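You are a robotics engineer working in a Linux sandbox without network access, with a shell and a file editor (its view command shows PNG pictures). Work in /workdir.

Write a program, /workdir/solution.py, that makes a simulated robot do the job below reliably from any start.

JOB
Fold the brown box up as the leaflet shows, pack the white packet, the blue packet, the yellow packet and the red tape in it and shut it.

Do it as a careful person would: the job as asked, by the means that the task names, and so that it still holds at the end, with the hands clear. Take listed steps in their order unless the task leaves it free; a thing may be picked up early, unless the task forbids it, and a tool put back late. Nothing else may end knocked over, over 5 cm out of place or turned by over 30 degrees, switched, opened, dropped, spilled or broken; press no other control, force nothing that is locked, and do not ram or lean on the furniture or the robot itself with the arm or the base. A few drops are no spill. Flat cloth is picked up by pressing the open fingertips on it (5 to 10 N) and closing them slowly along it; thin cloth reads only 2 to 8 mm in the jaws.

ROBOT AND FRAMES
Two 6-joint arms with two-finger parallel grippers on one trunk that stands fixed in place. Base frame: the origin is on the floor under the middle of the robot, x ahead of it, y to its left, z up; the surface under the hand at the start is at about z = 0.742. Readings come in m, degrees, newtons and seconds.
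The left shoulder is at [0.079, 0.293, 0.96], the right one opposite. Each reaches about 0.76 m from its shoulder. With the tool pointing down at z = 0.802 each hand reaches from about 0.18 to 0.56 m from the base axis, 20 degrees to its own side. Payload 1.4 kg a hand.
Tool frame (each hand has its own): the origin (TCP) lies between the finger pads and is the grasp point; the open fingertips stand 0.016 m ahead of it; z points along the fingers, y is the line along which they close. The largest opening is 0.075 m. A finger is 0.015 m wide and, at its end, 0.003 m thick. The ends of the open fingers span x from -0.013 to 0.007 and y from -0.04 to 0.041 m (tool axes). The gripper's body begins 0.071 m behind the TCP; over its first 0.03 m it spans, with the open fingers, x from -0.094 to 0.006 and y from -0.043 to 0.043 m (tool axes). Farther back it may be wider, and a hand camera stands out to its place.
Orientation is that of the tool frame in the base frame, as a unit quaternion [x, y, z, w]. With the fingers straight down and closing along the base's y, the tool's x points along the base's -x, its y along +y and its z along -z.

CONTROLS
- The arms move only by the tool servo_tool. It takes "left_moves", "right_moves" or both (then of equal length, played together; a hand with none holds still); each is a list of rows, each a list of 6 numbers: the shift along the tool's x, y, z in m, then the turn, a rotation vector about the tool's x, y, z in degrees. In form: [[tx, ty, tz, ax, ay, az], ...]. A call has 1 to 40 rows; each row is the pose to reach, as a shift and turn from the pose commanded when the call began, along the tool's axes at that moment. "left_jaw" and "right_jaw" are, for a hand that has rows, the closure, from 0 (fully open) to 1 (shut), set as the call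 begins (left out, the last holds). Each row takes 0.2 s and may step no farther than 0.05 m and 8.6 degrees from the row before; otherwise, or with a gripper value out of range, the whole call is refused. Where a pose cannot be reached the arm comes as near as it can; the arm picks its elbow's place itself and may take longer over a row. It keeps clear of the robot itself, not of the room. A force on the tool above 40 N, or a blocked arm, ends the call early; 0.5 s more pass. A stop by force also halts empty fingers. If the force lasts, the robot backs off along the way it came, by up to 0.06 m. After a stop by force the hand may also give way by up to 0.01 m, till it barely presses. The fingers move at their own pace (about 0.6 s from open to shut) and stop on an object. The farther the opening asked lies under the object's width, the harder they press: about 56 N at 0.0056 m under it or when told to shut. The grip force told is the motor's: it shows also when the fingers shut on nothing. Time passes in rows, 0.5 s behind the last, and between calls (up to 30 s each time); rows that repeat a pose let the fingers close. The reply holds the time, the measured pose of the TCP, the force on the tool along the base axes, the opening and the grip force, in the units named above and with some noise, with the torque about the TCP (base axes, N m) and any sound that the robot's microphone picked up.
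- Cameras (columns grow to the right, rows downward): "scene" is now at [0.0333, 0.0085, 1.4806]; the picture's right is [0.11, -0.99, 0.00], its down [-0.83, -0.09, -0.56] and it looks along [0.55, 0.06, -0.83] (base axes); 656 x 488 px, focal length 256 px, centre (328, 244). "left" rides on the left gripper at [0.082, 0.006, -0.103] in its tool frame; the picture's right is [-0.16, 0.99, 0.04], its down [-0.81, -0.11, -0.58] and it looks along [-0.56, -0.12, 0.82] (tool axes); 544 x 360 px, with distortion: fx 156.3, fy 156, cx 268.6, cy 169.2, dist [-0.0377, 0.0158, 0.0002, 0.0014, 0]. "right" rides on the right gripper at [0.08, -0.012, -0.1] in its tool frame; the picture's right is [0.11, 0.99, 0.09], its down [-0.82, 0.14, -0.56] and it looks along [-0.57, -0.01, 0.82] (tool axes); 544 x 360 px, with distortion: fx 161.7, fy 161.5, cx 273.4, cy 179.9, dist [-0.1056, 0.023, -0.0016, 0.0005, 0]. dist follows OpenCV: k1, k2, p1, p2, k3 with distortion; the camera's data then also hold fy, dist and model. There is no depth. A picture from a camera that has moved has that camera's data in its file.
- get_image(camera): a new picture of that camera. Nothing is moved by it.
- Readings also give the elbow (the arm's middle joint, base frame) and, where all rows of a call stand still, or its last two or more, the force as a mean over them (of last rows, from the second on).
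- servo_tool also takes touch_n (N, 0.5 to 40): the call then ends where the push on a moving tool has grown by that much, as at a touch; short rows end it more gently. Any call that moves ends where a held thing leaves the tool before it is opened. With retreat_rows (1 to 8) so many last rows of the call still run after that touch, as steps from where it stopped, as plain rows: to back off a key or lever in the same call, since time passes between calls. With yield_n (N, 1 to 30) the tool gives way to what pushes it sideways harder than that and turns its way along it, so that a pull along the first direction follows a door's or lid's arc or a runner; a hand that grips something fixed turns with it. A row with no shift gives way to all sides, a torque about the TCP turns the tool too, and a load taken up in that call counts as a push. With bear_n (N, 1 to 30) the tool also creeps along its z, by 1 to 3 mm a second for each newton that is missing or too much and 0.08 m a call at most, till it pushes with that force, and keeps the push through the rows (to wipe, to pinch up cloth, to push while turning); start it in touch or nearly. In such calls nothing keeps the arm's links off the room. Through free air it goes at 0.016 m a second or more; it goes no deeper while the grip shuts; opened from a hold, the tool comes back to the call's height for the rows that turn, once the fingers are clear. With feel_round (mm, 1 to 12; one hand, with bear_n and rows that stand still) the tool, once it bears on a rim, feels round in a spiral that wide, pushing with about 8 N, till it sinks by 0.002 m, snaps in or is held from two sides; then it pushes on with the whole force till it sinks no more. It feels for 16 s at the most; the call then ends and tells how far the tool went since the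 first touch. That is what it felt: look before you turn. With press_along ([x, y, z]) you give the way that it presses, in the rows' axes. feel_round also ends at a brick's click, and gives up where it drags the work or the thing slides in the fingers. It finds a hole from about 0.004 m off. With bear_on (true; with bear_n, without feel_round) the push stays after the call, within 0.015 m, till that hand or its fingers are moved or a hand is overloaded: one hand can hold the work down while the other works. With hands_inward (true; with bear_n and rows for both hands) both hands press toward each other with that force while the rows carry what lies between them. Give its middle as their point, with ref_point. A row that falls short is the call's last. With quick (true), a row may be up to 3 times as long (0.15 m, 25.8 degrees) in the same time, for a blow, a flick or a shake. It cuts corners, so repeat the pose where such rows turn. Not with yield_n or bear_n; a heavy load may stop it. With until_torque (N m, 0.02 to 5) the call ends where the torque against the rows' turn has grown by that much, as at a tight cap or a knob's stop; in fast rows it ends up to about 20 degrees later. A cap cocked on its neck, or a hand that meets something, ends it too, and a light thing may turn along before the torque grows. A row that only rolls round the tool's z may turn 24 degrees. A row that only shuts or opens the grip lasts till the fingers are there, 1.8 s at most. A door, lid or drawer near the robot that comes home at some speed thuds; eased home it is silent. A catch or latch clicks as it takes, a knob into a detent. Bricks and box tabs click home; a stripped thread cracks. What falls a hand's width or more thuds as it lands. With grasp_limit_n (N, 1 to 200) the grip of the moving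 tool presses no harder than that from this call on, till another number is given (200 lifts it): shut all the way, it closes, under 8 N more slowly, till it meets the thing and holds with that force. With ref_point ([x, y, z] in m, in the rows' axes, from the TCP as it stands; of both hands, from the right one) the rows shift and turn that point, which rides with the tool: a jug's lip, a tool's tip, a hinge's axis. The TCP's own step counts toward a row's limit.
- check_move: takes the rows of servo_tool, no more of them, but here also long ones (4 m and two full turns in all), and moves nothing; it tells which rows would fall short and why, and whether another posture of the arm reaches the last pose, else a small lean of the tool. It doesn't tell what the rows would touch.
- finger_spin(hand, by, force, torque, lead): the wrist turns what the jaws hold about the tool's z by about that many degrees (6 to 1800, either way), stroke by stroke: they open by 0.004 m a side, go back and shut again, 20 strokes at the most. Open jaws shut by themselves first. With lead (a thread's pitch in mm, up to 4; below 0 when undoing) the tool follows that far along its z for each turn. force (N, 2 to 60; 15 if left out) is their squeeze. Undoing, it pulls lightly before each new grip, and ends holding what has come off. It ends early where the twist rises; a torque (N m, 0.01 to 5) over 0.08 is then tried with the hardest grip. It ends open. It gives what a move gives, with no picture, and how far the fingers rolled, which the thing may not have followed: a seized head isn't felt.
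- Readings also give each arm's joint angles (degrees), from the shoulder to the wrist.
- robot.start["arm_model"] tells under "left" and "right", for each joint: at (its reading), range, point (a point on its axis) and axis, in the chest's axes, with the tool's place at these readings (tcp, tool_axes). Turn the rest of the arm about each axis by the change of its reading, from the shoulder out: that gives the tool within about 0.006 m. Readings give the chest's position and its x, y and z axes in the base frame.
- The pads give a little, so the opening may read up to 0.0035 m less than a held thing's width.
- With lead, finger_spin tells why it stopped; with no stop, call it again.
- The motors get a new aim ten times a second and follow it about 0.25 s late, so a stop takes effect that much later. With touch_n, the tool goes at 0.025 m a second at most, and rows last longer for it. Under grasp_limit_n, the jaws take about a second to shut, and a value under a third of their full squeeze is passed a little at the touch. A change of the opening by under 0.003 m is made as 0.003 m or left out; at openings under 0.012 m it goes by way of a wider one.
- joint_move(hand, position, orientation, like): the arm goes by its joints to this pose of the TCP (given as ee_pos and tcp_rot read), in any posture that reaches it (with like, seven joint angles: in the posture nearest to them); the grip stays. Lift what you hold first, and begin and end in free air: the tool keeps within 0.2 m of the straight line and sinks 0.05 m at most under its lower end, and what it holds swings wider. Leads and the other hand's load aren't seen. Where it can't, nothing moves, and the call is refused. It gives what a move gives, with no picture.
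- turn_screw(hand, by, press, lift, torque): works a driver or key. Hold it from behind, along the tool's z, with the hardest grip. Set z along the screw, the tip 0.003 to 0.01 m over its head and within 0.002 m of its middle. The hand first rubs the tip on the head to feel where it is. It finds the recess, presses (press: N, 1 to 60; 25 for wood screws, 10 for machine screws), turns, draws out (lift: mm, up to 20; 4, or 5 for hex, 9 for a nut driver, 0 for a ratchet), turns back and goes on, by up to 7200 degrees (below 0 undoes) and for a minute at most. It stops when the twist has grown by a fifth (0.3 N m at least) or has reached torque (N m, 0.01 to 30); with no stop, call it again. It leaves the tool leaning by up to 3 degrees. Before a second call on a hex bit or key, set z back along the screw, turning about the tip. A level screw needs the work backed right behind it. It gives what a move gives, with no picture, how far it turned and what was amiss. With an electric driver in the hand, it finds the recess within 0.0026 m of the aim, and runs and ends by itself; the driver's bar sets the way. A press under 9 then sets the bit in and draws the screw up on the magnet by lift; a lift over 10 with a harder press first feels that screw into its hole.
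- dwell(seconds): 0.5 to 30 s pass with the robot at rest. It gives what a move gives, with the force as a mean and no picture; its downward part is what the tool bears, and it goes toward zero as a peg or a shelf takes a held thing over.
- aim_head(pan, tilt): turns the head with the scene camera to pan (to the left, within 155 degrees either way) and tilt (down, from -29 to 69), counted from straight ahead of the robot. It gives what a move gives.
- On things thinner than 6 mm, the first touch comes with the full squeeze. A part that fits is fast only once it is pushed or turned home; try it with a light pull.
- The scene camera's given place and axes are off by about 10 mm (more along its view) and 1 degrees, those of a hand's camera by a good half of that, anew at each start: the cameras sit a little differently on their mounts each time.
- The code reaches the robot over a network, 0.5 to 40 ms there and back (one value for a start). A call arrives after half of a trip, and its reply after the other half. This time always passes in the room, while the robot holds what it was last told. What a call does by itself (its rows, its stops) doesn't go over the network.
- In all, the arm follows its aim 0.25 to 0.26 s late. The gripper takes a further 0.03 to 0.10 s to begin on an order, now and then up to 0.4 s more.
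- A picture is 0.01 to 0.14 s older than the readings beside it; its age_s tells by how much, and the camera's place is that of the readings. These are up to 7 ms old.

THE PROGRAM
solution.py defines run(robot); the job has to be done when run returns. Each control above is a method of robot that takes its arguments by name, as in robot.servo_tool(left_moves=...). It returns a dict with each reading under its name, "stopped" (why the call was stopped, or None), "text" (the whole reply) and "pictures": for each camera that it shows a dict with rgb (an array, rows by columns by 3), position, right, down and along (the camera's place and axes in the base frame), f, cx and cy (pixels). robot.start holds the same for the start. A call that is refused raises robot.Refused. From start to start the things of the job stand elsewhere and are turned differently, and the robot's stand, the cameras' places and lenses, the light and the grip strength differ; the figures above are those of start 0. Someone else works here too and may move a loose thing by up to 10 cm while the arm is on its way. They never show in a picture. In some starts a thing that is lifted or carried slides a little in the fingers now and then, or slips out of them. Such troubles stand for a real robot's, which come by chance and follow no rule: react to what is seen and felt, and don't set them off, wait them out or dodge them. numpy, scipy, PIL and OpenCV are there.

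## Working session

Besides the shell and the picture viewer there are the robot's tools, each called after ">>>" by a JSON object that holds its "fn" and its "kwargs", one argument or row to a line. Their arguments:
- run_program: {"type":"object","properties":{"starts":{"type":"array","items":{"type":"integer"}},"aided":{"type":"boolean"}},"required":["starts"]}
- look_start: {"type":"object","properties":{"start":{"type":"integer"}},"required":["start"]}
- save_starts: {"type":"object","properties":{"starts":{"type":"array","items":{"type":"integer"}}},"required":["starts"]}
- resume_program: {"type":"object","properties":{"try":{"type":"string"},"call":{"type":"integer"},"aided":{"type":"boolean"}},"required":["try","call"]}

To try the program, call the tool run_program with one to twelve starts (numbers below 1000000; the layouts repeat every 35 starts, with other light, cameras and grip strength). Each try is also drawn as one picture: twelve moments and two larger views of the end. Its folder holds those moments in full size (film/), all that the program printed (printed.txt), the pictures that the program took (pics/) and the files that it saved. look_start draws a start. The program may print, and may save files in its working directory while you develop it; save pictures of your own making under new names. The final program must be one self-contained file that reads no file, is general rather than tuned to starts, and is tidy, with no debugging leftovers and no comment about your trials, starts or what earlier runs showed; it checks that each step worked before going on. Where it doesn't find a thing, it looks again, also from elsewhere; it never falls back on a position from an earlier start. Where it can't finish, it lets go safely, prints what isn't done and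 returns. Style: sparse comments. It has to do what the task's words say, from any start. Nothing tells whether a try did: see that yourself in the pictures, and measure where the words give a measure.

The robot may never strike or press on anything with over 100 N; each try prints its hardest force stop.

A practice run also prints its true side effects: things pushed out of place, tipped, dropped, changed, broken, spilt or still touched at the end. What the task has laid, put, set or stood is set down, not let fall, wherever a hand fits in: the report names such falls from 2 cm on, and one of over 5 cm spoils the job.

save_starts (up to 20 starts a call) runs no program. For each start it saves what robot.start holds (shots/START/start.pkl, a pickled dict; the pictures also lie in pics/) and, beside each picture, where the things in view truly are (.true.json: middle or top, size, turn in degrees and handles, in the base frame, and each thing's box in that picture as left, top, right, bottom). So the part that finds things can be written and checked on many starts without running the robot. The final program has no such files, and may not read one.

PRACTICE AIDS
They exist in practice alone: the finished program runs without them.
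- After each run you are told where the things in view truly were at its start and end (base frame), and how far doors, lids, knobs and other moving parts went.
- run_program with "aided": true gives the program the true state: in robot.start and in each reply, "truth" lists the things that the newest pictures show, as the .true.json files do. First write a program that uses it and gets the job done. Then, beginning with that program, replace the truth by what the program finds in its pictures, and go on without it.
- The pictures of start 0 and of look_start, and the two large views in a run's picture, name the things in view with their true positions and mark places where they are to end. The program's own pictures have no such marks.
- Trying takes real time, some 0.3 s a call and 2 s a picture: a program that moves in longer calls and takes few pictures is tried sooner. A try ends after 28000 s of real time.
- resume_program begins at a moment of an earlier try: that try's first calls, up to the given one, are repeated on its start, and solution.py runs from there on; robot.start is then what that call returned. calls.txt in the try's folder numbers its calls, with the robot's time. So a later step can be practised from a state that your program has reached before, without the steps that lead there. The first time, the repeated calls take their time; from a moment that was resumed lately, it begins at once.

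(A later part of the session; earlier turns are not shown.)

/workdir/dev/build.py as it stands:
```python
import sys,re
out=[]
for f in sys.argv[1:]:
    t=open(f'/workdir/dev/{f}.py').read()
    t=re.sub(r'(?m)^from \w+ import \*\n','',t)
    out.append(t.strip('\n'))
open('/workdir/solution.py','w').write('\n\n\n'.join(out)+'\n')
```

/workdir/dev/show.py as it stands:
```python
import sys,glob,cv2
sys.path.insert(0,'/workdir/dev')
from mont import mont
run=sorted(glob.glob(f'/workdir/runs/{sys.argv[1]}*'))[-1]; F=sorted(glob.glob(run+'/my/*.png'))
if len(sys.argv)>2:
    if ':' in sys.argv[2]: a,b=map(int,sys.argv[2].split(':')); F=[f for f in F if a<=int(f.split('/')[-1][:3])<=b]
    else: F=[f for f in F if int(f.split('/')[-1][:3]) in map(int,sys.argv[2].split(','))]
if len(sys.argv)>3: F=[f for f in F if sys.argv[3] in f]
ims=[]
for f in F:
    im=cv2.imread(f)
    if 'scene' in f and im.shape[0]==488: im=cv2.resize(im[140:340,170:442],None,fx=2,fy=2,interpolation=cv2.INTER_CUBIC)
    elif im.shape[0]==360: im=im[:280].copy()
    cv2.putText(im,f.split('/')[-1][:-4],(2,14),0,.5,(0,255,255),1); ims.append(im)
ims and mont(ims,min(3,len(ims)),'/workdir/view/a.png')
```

```bash
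cd /workdir; wc -l dev/*.py; cat dev/b.sh; cat dev/last.sh
```

```text
  121 dev/arm.py
   66 dev/body.py
    7 dev/build.py
   86 dev/carton.py
   89 dev/dbg.py
  310 dev/fold.py
   77 dev/kin.py
    8 dev/mont.py
  192 dev/plan.py
  116 dev/rig0.py
   15 dev/show.py
   55 dev/survey.py
   15 dev/t11.py
    6 dev/t12.py
  167 dev/vis0.py
    6 dev/x1.py
   28 dev/x5.py
   32 dev/x6.py
 1396 total
cd /workdir/dev; python3 build.py kin arm body carton vis0 rig0 plan survey fold dbg $1 && python3 -m pyflakes /workdir/solution.py 2>/dev/null | head; python3 -c "import ast;ast.parse(open(\"/workdir/solution.py\").read())"
cd /workdir; d=$(ls -d runs/* | tail -1); cat $d/log.txt | cut -c1-220; python3 dev/show.py $(basename $d) $@
```

```bash
cd /workdir/dev; cat kin.py arm.py body.py
```

```text
from itertools import product

import cv2
import numpy as np
from scipy import ndimage
from scipy.optimize import least_squares
from scipy.spatial import ConvexHull
from scipy.spatial.distance import cdist
from scipy.spatial.transform import Rotation

MM = 0.001
EX, EY, UP = np.eye(3)


class Failed(Exception):
    pass


# ---------------------------------------------------------------- geometry


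def unit(v):
    v = np.asarray(v, float)
    return v / np.maximum(np.linalg.norm(v, axis=-1, keepdims=True), 1e-12)


def sind(degrees):
    return np.sin(np.radians(degrees))


def cosd(degrees):
    return np.cos(np.radians(degrees))


def turn(vector):
    """Rotation matrix of a rotation vector in degrees."""
    return cv2.Rodrigues(np.radians(np.asarray(vector, float)))[0]


def turn_vector(matrix):
    return Rotation.from_matrix(matrix).as_rotvec(degrees=True)


def frame(position=(0, 0, 0), axes=np.eye(3)):
    pose = np.eye(4)
    pose[:3, :3], pose[:3, 3] = axes, position
    return pose


def invert(pose):
    return frame(-pose[:3, :3].T @ pose[:3, 3], pose[:3, :3].T)


def apply(pose, points):
    return np.asarray(points, float) @ pose[:3, :3].T + pose[:3, 3]


def about(point, axis, degrees):
    """The motion that turns about a line."""
    axes = turn(np.asarray(axis, float) * degrees)
    return frame(point - axes @ point, axes)


def nudge(six):
    """A small motion, from three shifts in mm and three turns in degrees."""
    return frame(np.asarray(six[:3]) * MM, turn(six[3:6]))


def blend(a, b, share):
    spin = turn_vector(a[:3, :3].T @ b[:3, :3])
    return frame(a[:3, 3] + share * (b[:3, 3] - a[:3, 3]), a[:3, :3] @ turn(share * spin))


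def gap(a, b):
    """Distance (m) and angle (degrees) between two poses."""
    cosine = (np.trace(a[:3, :3].T @ b[:3, :3]) - 1) / 2
    return np.linalg.norm(a[:3, 3] - b[:3, 3]), np.degrees(np.arccos(np.clip(cosine, -1, 1)))
from kin import *

# ---------------------------------------------------------------- arms

JOINTS = [0, 1, 3, 4, 5, 6]
SQUARE = np.array([0.0, 0.0, 90.0, 90.0, 90.0, 0.0])
STRAIGHTEST = 32.0
DOWN = np.diag([-1.0, 1.0, -1.0])
TIP = frame([0, 0, 0.016])
SAG = np.array([0, 0.07, 0.02, 0.5, 0.5, 0.5])  # degrees per N m
SOFTNESS = np.degrees(1 / np.array([80.0, 80, 80, 10, 10, 10]))
FRICTION = np.array([0.17, 0.38, 0.26, 0.2, 0.2, 0.2])  # degrees of lag


class Arm:
    """One arm with its calibration. Its poses are those of the point between the fingertips."""

    def __init__(self, name, model, chest):
        self.name = name
        self.range = np.array(model["range"])[JOINTS]
        self.range[2, 0] = STRAIGHTEST
        self.points, self.axes = [], []
        pose = frame(chest)
        for j, angle in zip(JOINTS, SQUARE):
            point, axis = np.array(model["point"][j]), unit(model["axis"][j])
            self.points.append(apply(pose, point))
            self.axes.append(np.round(pose[:3, :3] @ axis))
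            pose = pose @ about(point, axis, angle - model["at"][j])
        tool_axes = np.round(pose[:3, :3] @ np.array(model["tool_axes"]).T)
        self.tool = frame(apply(pose, model["tcp"]), tool_axes) @ TIP
        self.wrist = np.array([*self.points[3][:2], self.points[4][2]])
        self.offsets, self.foot, self.mount = np.zeros(6), np.eye(4), np.eye(4)
        self.shift = np.zeros(3)
        self.aim = self.read = self.goal = None
        self.push, self.lead = np.zeros(6), np.zeros(6)
        self.opening, self.force = 0.075, np.zeros(3)

    def links(self, angles):
        poses, pose = [], np.eye(4)
        for point, axis, angle in zip(self.points, self.axes, angles - SQUARE):
            pose = pose @ about(point, axis, angle)
            poses.append(pose)
        return poses

    def forward(self, angles):
        return self.links(angles)[-1] @ self.tool

    def inverse(self, pose):
        """Joint angles for a pose, and their least distance from a limit."""
        foot, shoulder, elbow, fore = self.points[:4]
        motion = pose @ invert(self.tool)
        wrist = apply(motion, self.wrist) - foot
        heading = np.arctan2(wrist[1], wrist[0])
        m = turn(-np.degrees(heading) * UP) @ motion[:3, :3]
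        pitch, roll = np.arctan2(m[0, 2], m[2, 2]), np.arctan2(m[1, 0], m[1, 1])
        lean = -np.arcsin(np.clip(m[1, 2], -1, 1))
        drop = fore[2] - self.wrist[2]
        out = np.hypot(*wrist[:2]) + drop * np.sin(pitch) - (shoulder - foot)[0]
        high = wrist[2] + drop * np.cos(pitch) - (shoulder - foot)[2]
        upper, lower = np.linalg.norm(elbow - shoulder), np.linalg.norm(fore - elbow)
        cosine = (out ** 2 + high ** 2 - upper ** 2 - lower ** 2) / (2 * upper * lower)
        bend = np.arccos(np.clip(cosine, -1, 1))
        first = np.arctan2(out, high) - np.arctan2(lower * np.sin(bend), upper + lower * np.cos(bend))
        second = bend + np.arctan2((fore - elbow)[2], (fore - elbow)[0])
        angles = np.degrees([heading * self.axes[0][2], first, second, np.pi + pitch - first - second,
                             np.pi / 2 + lean * self.axes[4][0], roll * self.axes[5][2]])
        return angles, self.margin(angles) - 200 * max(cosine - 1, 0)

    def margin(self, angles):
        return min(np.min(angles - self.range[:, 0]), np.min(self.range[:, 1] - angles))

    def sag(self, angles):
        links, p = self.links(angles), self.points
        middles = [p[0], (p[1] + p[2]) / 2, (p[2] + p[3]) / 2, p[3] + [0.02, 0, -0.05], self.wrist,
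                   self.wrist + [-0.01, 0, -0.08]]
        weights = 9.8 * np.array([0, 1.4, 1.0, 0.45, 0.35, 0.6])
        places = np.array([apply(link, middle) for link, middle in zip(links, middles)])
        torques = np.zeros(6)
        for j, link in enumerate(links):
            lever, axis = weights[j:] @ (places[j:] - apply(link, p[j])), link[:3, :3] @ self.axes[j]
            torques[j] = lever[0] * axis[1] - lever[1] * axis[0]
        return SAG * torques

    def base(self, angles):
        """The readings' error as a whole. Its shift dwindles as the arm gets straight."""
        outward = abs(self.shift @ turn(angles[0] * self.axes[0])[:, 0]) / MM
        return frame(self.shift * min(1, 0.415 * max(angles[2] - 14, 1) / max(outward, 0.1))) @ self.foot

    def to_true(self, read, push=np.zeros(6)):
        angles = self.inverse(read)[0]
        give = SAG * self.torques(angles, push) if np.any(push) else 0
        return self.base(angles) @ self.forward(angles + self.offsets + self.sag(angles) - give)

    def solve(self, pose):
        """The links' true angles for a pose, and their distance from a limit."""
        angles = self.inverse(frame(-self.shift) @ pose)[0]
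        for _ in range(2):
            angles, margin = self.inverse(invert(self.base(angles)) @ pose)
        return angles, min(margin, self.margin(angles - self.offsets))

    def torques(self, angles, push):
        links = self.links(angles)
        tip = (links[-1] @ self.tool)[:3, 3]
        return np.array([(np.cross(tip - apply(link, point), push[:3]) + push[3:]) @ link[:3, :3] @ axis
                         for link, point, axis in zip(links, self.points, self.axes)])

    def motors(self, pose, push=np.zeros(6)):
        """The motors' angles for a pose, and what must be added to them to push with a force."""
        angles = self.solve(pose)[0]
        give = self.torques(angles, push) * (SOFTNESS + SAG) if np.any(push) else 0
        return angles - self.offsets - self.sag(angles), give

    def lack(self):
        """The push that the fingertips lack to be at their goal."""
        angles = self.solve(self.goal)[0]
        levers = np.array([self.torques(angles, way) for way in np.eye(6)[:3]])
        return np.r_[np.linalg.solve(levers * np.radians(SOFTNESS) @ levers.T, (self.goal - self.pose)[:3, 3]), 0, 0, 0]

    @property
    def pose(self):
        return self.to_true(self.read, self.push)
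from arm import *

# ---------------------------------------------------------------- the robot's shape


def corners(xs, ys, zs):
    return np.array([[x, y, z] for x in xs for y in ys for z in zs], float)


FINGER = np.vstack([corners((-7.5, 7.5), (0, 3), [0]), corners((-60, 7.5), (0, 22), [-72])]) * MM
PALM = np.vstack([corners((-94, 7), (-48, 48), (-87, -112)), corners((-88, 7), (-22, 22), [-70])]) * MM
KNUCKLE = np.vstack([corners((-44, 7.5), (0, 17), [-48]), corners((-90, 7.5), (0, 26), (-70, -87))]) * MM
CAMERA = np.vstack([corners((66, 100), (-20, 20), (-104, -140)), corners([0], (-12, 12), (-125, -150))]) * MM
TRUNK = np.array([[[-0.1, -0.43, 0.79], [0.152, 0.43, 0.862]]] +
                 [[[-0.02, y - 0.06, 0.86], [0.125, y + 0.06, 0.99]] for y in (-0.293, 0.293)])


class Solid:
    def __init__(self, points):
        self.points, self.planes = points, np.unique(ConvexHull(points).equations.round(6), axis=0)

    def distance(self, points):
        return np.min((points @ self.planes[:, :3].T + self.planes[:, 3]).max(1), initial=1)


JAW_PARTS, HAND_PARTS = [Solid(FINGER), Solid(KNUCKLE)], [Solid(PALM), Solid(CAMERA)]


class Shape:
    """An arm in one posture: its hand as convex solids, the rest as a chain of balls."""

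    RADII = np.r_[[0.042] * 7, [0.04] * 7, [0.036] * 6]

    def __init__(self, arm, angles, opening, base=np.eye(4)):
        links = base @ np.array(arm.links(angles))
        self.pose, self.opening = links[5] @ arm.tool, opening
        shoulder, elbow, fore = (apply(links[j], arm.points[j]) for j in (1, 2, 3))
        wrist, palm = apply(links[3], arm.wrist), apply(self.pose, [-0.044, 0, -0.135])
        self.balls = np.vstack([np.linspace(shoulder, elbow, 7),
                                np.linspace(apply(links[2], arm.points[2] + [0.03, 0, 0.055]), fore, 7),
                                np.linspace(wrist, palm, 3), apply(links[3], arm.wrist + [[0, 0, 0.035], [0.035, 0, 0], [0.03, 0, 0.04]])])
        jaw = np.vstack([FINGER, KNUCKLE]) + EY * opening / 2
        self.corners = apply(self.pose, np.vstack([jaw[:4], jaw[:4] * [1, -1, 1], jaw[4:], jaw[4:] * [1, -1, 1], PALM, CAMERA]))

    def bodies(self):
        """Convex bodies that cover the arm."""
        cube = corners((-1, 1), (-1, 1), (-1, 1)) * 0.034
        jaws = [(part + EY * self.opening / 2) * [1, sign, 1] for part in (FINGER, KNUCKLE) for sign in (1, -1)]
        return [apply(self.pose, part) for part in (*jaws, PALM, CAMERA)] + \
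            [np.vstack([self.balls[a] + cube, self.balls[b] + cube]) for a, b in ((0, 6), (6, 7), (7, 13), (13, 19), (18, 19), (17, 16))]

    def distance(self, points, fingers=True):
        local = apply(invert(self.pose), points)
        local = local[np.linalg.norm(local - [0, 0, -0.08], axis=1) < 0.18]
        folded = np.c_[local[:, 0], np.abs(local[:, 1]) - self.opening / 2, local[:, 2]]
        return min(*(part.distance(local) for part in HAND_PARTS), *(part.distance(folded) for part in JAW_PARTS[not fingers:]),
                   np.min(cdist(points, self.balls) - self.RADII, initial=1))

    def from_trunk(self):
        points = np.vstack([self.corners, self.balls[10:]])[:, None]
        away = np.linalg.norm(points - np.clip(points, TRUNK[:, 0], TRUNK[:, 1]), axis=2).min(1)
        return np.min(away - np.r_[np.zeros(len(self.corners)), self.RADII[10:]])

    def from_arm(self, other):
        return min(self.distance(other.corners), other.distance(self.corners),
                   self.distance(other.balls) - 0.04, other.distance(self.balls) - 0.04)
```

```bash
cd /workdir/dev; cat carton.py vis0.py
```

```text
from body import *

# ---------------------------------------------------------------- the box

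CARD = 3.0


def mirrored(half):
    return np.vstack([half, (np.array(half) * [-1, 1])[::-1]])


def rim(polygon, step=5):
    """Points (mm) along a counter-clockwise polygon, with the directions of its edges."""
    points, ways = [], []
    for a, b in zip(polygon, np.roll(polygon, -1, 0)):
        count = int(np.linalg.norm(b - a) / step)
        for k in range(count if count > 1 else 0):
            points.append([*(a + (b - a) * (k + 0.5) / count), 0])
            ways.append([*unit(b - a), 0])
    return np.array(points), np.array(ways)


class Panel:
    """A part of the blank, in mm as it lies flat. Its hinge's frame has x along the crease and y out into the panel."""

    def __init__(self, parent, crease, out, outline):
        self.parent, self.outline = parent, np.array(outline, float)
        self.hinge = frame(np.r_[crease, 0] * MM, np.stack([np.cross(out, UP), out, UP], 1))
        self.length = np.max((self.outline - crease) @ out[:2])
        edges = np.roll(self.outline, -1, 0) - self.outline
        normals = unit(edges[:, ::-1] * [1, -1])
        self.lines = np.c_[normals, -(normals * self.outline).sum(1)]
        grid = corners(*(np.arange(a, b, 12) for a, b in zip(self.outline.min(0), self.outline.max(0))), [0])
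        self.points = np.vstack([rim(self.outline, 8)[0], np.c_[self.outline, 0 * edges[:, 0]],
                                 grid[self.outside(grid) < -5]]) * MM

    def outside(self, points):
        return (points[..., :2] @ self.lines[:, :2].T + self.lines[:, 2]).max(-1)


def cut_blank():
    panels = {
        "floor": Panel(None, (0, 0), EY, mirrored([[91.5, -96.6], [91.5, 96.6]])),
        "front wall": Panel("floor", (0, -96.6), -EY, mirrored([[93, -147.7], [93, -96.6]])),
        "wall top": Panel("front wall", (0, -147.7), -EY, mirrored([[88.7, -154.3], [88.7, -147.7]])),
        "inner wall": Panel("wall top", (0, -154.3), -EY, mirrored([[86.3, -205], [88.7, -154.3]])),
        "back wall": Panel("floor", (0, 96.6), EY, mirrored([[92, 96.6], [92, 147.6]])),
        "lid": Panel("back wall", (0, 147.6), EY, mirrored([[87.5, 147.6], [87.5, 330]])),
        "flap": Panel("lid", (0, 330), EY, mirrored([[83.5, 330], [71, 373]]))}
    for side, sign in (("right ", 1), ("left ", -1)):
        for name, parent, crease, out, outline in (
                ("side", "floor", (91.5, 0), EX, [[91.5, -93], [142.5, -93], [142.5, 93], [91.5, 93]]),
                ("front ear", side + "side", (118, -93), -EY, [[94.5, -154.5], [130, -154.5], [141, -133], [141, -93], [94.5, -93]]),
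                ("back ear", side + "side", (118, 93), EY, [[94.5, 93], [141, 93], [141, 131], [130, 151], [94.5, 151]]),
                ("wing", "lid", (87.5, 253), EX, [[87.5, 152], [100, 157], [112, 168], [122, 182], [131, 200], [131, 307], [87.5, 323]])):
            flip = np.array([sign, 1])
            panels[side + name] = Panel(parent, crease * flip, out * [sign, 1, 1], (outline * flip)[::sign])
    return panels


PANELS = cut_blank()


class Carton:
    """The box: the pose of its floor and the angles of its creases."""

    def __init__(self, pose, angles=None):
        self.pose, self.angles, self.frames = pose, {**dict.fromkeys(PANELS, 0.0), **(angles or {})}, {None: pose}
        for name, panel in PANELS.items():
            self.frames[name] = self.frames[panel.parent] @ about(panel.hinge[:3, 3], panel.hinge[:3, 0], self.angles[name])

    def bent(self, angles):
        return Carton(self.pose, {**self.angles, **angles})

    def moved(self, motion):
        return Carton(motion @ self.pose, self.angles)

    def crease(self, name):
        """A panel's hinge, length and angle. The two creases of the wall's top count as one."""
        panel = PANELS["wall top" if name == "inner wall" else name]
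        hinge = self.frames[panel.parent] @ panel.hinge
        edge = apply(invert(hinge) @ self.frames[name] @ PANELS[name].hinge, PANELS[name].length * MM * EY) / MM
        return hinge, np.hypot(*edge[1:]), np.degrees(np.arctan2(-edge[1], edge[2])) + 90

    def cloud(self, names=PANELS):
        return np.vstack([np.zeros((0, 3))] + [apply(self.frames[name], PANELS[name].points) for name in names])
from carton import *

# ---------------------------------------------------------------- pictures


class View:
    """A picture with its camera."""

    def __init__(self, picture):
        self.rgb = np.asarray(picture["rgb"], np.float32)
        self.focal = np.array([picture["f"], picture.get("fy", picture["f"])])
        self.centre = np.array([picture["cx"], picture["cy"]]) - 0.5
        self.dist = np.array(picture.get("dist", np.zeros(5)), float)
        u, _, v = np.linalg.svd(np.stack([picture["right"], picture["down"], picture["along"]], 1))
        self.given = self.pose = frame(picture["position"], u @ v)
        self.arm = self.angles = None
        self.hidden = np.zeros(self.rgb.shape[:2], np.uint8)

    def placed(self, head, play=0):
        """The camera's true pose."""
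        arm = self.arm
        if arm is None:
            return self.given @ head
        return arm.base(self.angles) @ arm.forward(self.angles + arm.offsets + play) @ arm.bracket @ arm.mount

    def hide(self, body):
        """Masks a convex body, given in the camera's frame."""
        ahead = body[np.hypot(body[:, 0], body[:, 1]) < 3 * body[:, 2]]
        if len(ahead) > 2:
            hull = cv2.convexHull(self.pixels(ahead).astype(np.int32))
            cv2.fillConvexPoly(self.hidden, hull, 1)
            cv2.polylines(self.hidden, [hull], True, 1, 14 if self.arm else 5)

    def pixels(self, local):
        depth = np.maximum(local[..., 2], 1e-3)
        x, y = local[..., 0] / depth, local[..., 1] / depth
        k1, k2, p1, p2, k3 = self.dist
        r = np.minimum(x * x + y * y, 9)
        scale = 1 + r * (k1 + r * (k2 + r * k3))
        return self.centre + self.focal * np.stack([x * scale + 2 * p1 * x * y + p2 * (r + 2 * x * x),
                                                    y * scale + 2 * p2 * x * y + p1 * (r + 2 * y * y)], -1)

    def project(self, points):
        return self.pixels(apply(invert(self.pose), points))

    def shows(self, local, border=4):
        pixels = self.pixels(local)
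        framed = np.all((pixels > border) & (pixels < np.array(self.rgb.shape[1::-1]) - border), -1)
        return framed & (local[..., 2] > 0.02) & (np.hypot(local[..., 0], local[..., 1]) < 2 * local[..., 2])


def sample(image, pixels):
    pixels = np.asarray(pixels, np.float32)
    if pixels.ndim == 2:
        return sample(image, pixels[None])[0]
    return cv2.remap(image, pixels[..., 0], pixels[..., 1], cv2.INTER_LINEAR, borderMode=cv2.BORDER_REPLICATE)


OUTLINE = mirrored([
    [32, -205], [34, -208], [66, -208], [68, -205], [86.3, -205], [88.7, -154.5], [130, -154.5], [141, -133],
    [141, -93], [142.5, -93], [142.5, 93], [141, 93], [141, 131], [130, 151], [88, 152], [100, 157], [112, 168],
    [122, 182], [131, 200], [131, 307], [88, 323], [83.5, 330], [71, 373]])


def top_view(view, height, x_range, y_range, step):
    xs, ys = np.meshgrid(np.arange(*x_range, step), np.arange(*y_range, step), indexing="ij")
    points = np.stack([xs, ys, np.full_like(xs, height)], -1)
    return sample(view.rgb, view.project(points)), points


def search_blank(view, height):
    """The rough pose of the flat blank anywhere in the view, and how well its outline matches."""
    step = 0.004
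    image, points = top_view(view, height, (-0.2, 1.1), (-0.95, 0.85), step)
    warmth = cv2.GaussianBlur((image[..., 0] - image[..., 2]) / (image.sum(2) + 30), (0, 0), 1.5)
    slope = np.stack(np.gradient(warmth), -1)
    slope /= np.linalg.norm(slope, axis=2, keepdims=True) + 0.01
    edge, ways = rim(OUTLINE, 8)
    middle, best = np.array([0, 80, 0]), (-1, None)
    for yaw in range(0, 360, 2):
        axes = turn(yaw * UP)
        cells = np.round((edge - middle) @ axes.T * MM / step).astype(int) + 80
        score = sum(slope[i:i - 161, j:j - 161] @ inward[:2].astype(np.float32)
                    for (i, j, _), inward in zip(cells, np.cross(UP, ways) @ axes.T)) / len(cells)
        i, j = np.unravel_index(score.argmax(), score.shape)
        if score[i, j] > best[0]:
            best = score[i, j], frame(points[i + 80, j + 80] - axes @ middle * MM, axes)
    return best[1], best[0]


def trace_blank(view, box, reaches):
    """Fits the flat blank's outline. Gives its pose in the camera's frame with the covariance, or None."""
    pose = invert(view.pose) @ box
    inner = apply(pose, [[x, y, 0] for x in np.linspace(-0.06, 0.06, 9) for y in np.linspace(-0.15, 0.3, 30)])
    if view.shows(inner).sum() < 20:
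        return None
    colours = sample(view.rgb, view.pixels(inner[view.shows(inner)]))
    card = np.median(colours[colours.sum(1) >= 0.6 * np.percentile(colours.sum(1), 85)], 0)
    warmth = (view.rgb[..., 0] - view.rgb[..., 2]) / max(card[0] - card[2], 20)
    points, ways = rim(OUTLINE)
    points = (points + 1.5 * UP) * MM
    for reach in reaches:
        local = apply(pose, points)
        pixels = view.pixels(local)
        along = unit(view.pixels(apply(pose, points + ways * MM)) - pixels)
        normals = along[:, ::-1] * [-1, 1]
        steps = np.arange(-reach - 2, reach + 2.1, 0.5)
        lines = pixels[:, None] + steps[:, None] * normals[:, None]
        profile = sum(sample(warmth, lines + k * along[:, None]) for k in (-1, 0, 1)) / 3
        fall = -2 * ndimage.gaussian_filter1d(profile, 1.5, axis=1, order=1)
        peak, row = fall[:, 4:-4].argmax(1) + 4, np.arange(len(points))
        before, top, after = fall[row, peak - 1], fall[row, peak], fall[row, peak + 1]
        shift = steps[peak] + 0.25 * np.clip((before - after) / (before - 2 * top + after - 1e-9), -2, 2)
        found = pixels + shift[:, None] * normals
        good = view.shows(local) & (top > 0.1) & (top >= before) & (top >= after) & (sample(view.hidden, found) == 0)
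        if good.sum() < 60:
            return None
        trace = points[good], found[good], normals[good]
        fit = least_squares(lambda x: np.r_[misfit(view, nudge(x) @ pose, trace), x[:3] * reach * 0.03],
                            np.zeros(6), loss="cauchy", f_scale=max(reach / 6, 0.4))
        pose = nudge(fit.x) @ pose
    close = np.abs(misfit(view, pose, trace)) < 0.7
    if close.sum() < max(60, 0.6 * (view.shows(local) & (sample(view.hidden, pixels) == 0)).sum()):
        return None
    slopes = np.stack([misfit(view, nudge(0.1 * e) @ pose, trace) - misfit(view, pose, trace) for e in np.eye(6)], 1)
    return pose, np.linalg.inv(100 * slopes[close].T @ slopes[close])


def misfit(view, pose, trace):
    points, found, normals = trace
    return ((view.pixels(apply(pose, points)) - found) * normals).sum(1)


def six(pose):
    return np.r_[pose[:3, 3] / MM, turn_vector(pose[:3, :3])]


PLAY = np.array([0.12, 0.06, 0.06, 0.15, 0.15, 0.2])


def calibrate(arms, box, traced):
    """Fits the arms' errors, the cameras' mounts and the blank's pose to the traced views."""
    arm_spread = [0.6, 0.6, 0.5, 3, 2, 4, 3, 4, 9, 0.4, 0.3, 0.3, 20, 20, 10, 0.3, 0.6, 0.05]
    spread = np.array(2 * arm_spread + [8, 8, 18, 1, 1, 1] + [40, 40, 15, 5])

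    weights = []
    for view, (_, doubt) in traced:
        still = view.placed(np.eye(4))
        moves = np.array([six(invert(view.placed(np.eye(4), play)) @ still) for play in np.diag(PLAY)])
        weights.append(np.linalg.cholesky(np.linalg.inv(doubt + moves.T @ moves)).T)

    def misses(x):
        x = x * spread
        for arm, part in zip(arms, (x[:18], x[18:36])):
            foot = frame(arm.points[0] - 0.03 * UP)
            arm.offsets, arm.mount, arm.shift = part[:6], nudge(part[6:12]), part[12:15] * MM
            arm.foot = foot @ frame(axes=turn(part[15:] - 0.65 * EY)) @ invert(foot)
        head, place = nudge(x[36:42]), box @ nudge([*x[42:45], 0, 0, x[45]])
        return head, place, np.array([weight @ six(invert(view.placed(head)) @ place @ invert(seen))
                                      for weight, (view, (seen, _)) in zip(weights, traced)])

    def residuals(x):
        seen, homes = misses(x)[2].ravel(), [frame([0.35, arm.points[0][1], 0.85], DOWN) for arm in arms]
        return np.concatenate([seen, x] + [(arm.to_true(home) - home)[:3, 3] / 0.006 for arm, home in zip(arms, homes)])

    x = least_squares(residuals, np.zeros(len(spread)), loss="soft_l1", f_scale=3).x
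    return *misses(x), x * spread
```

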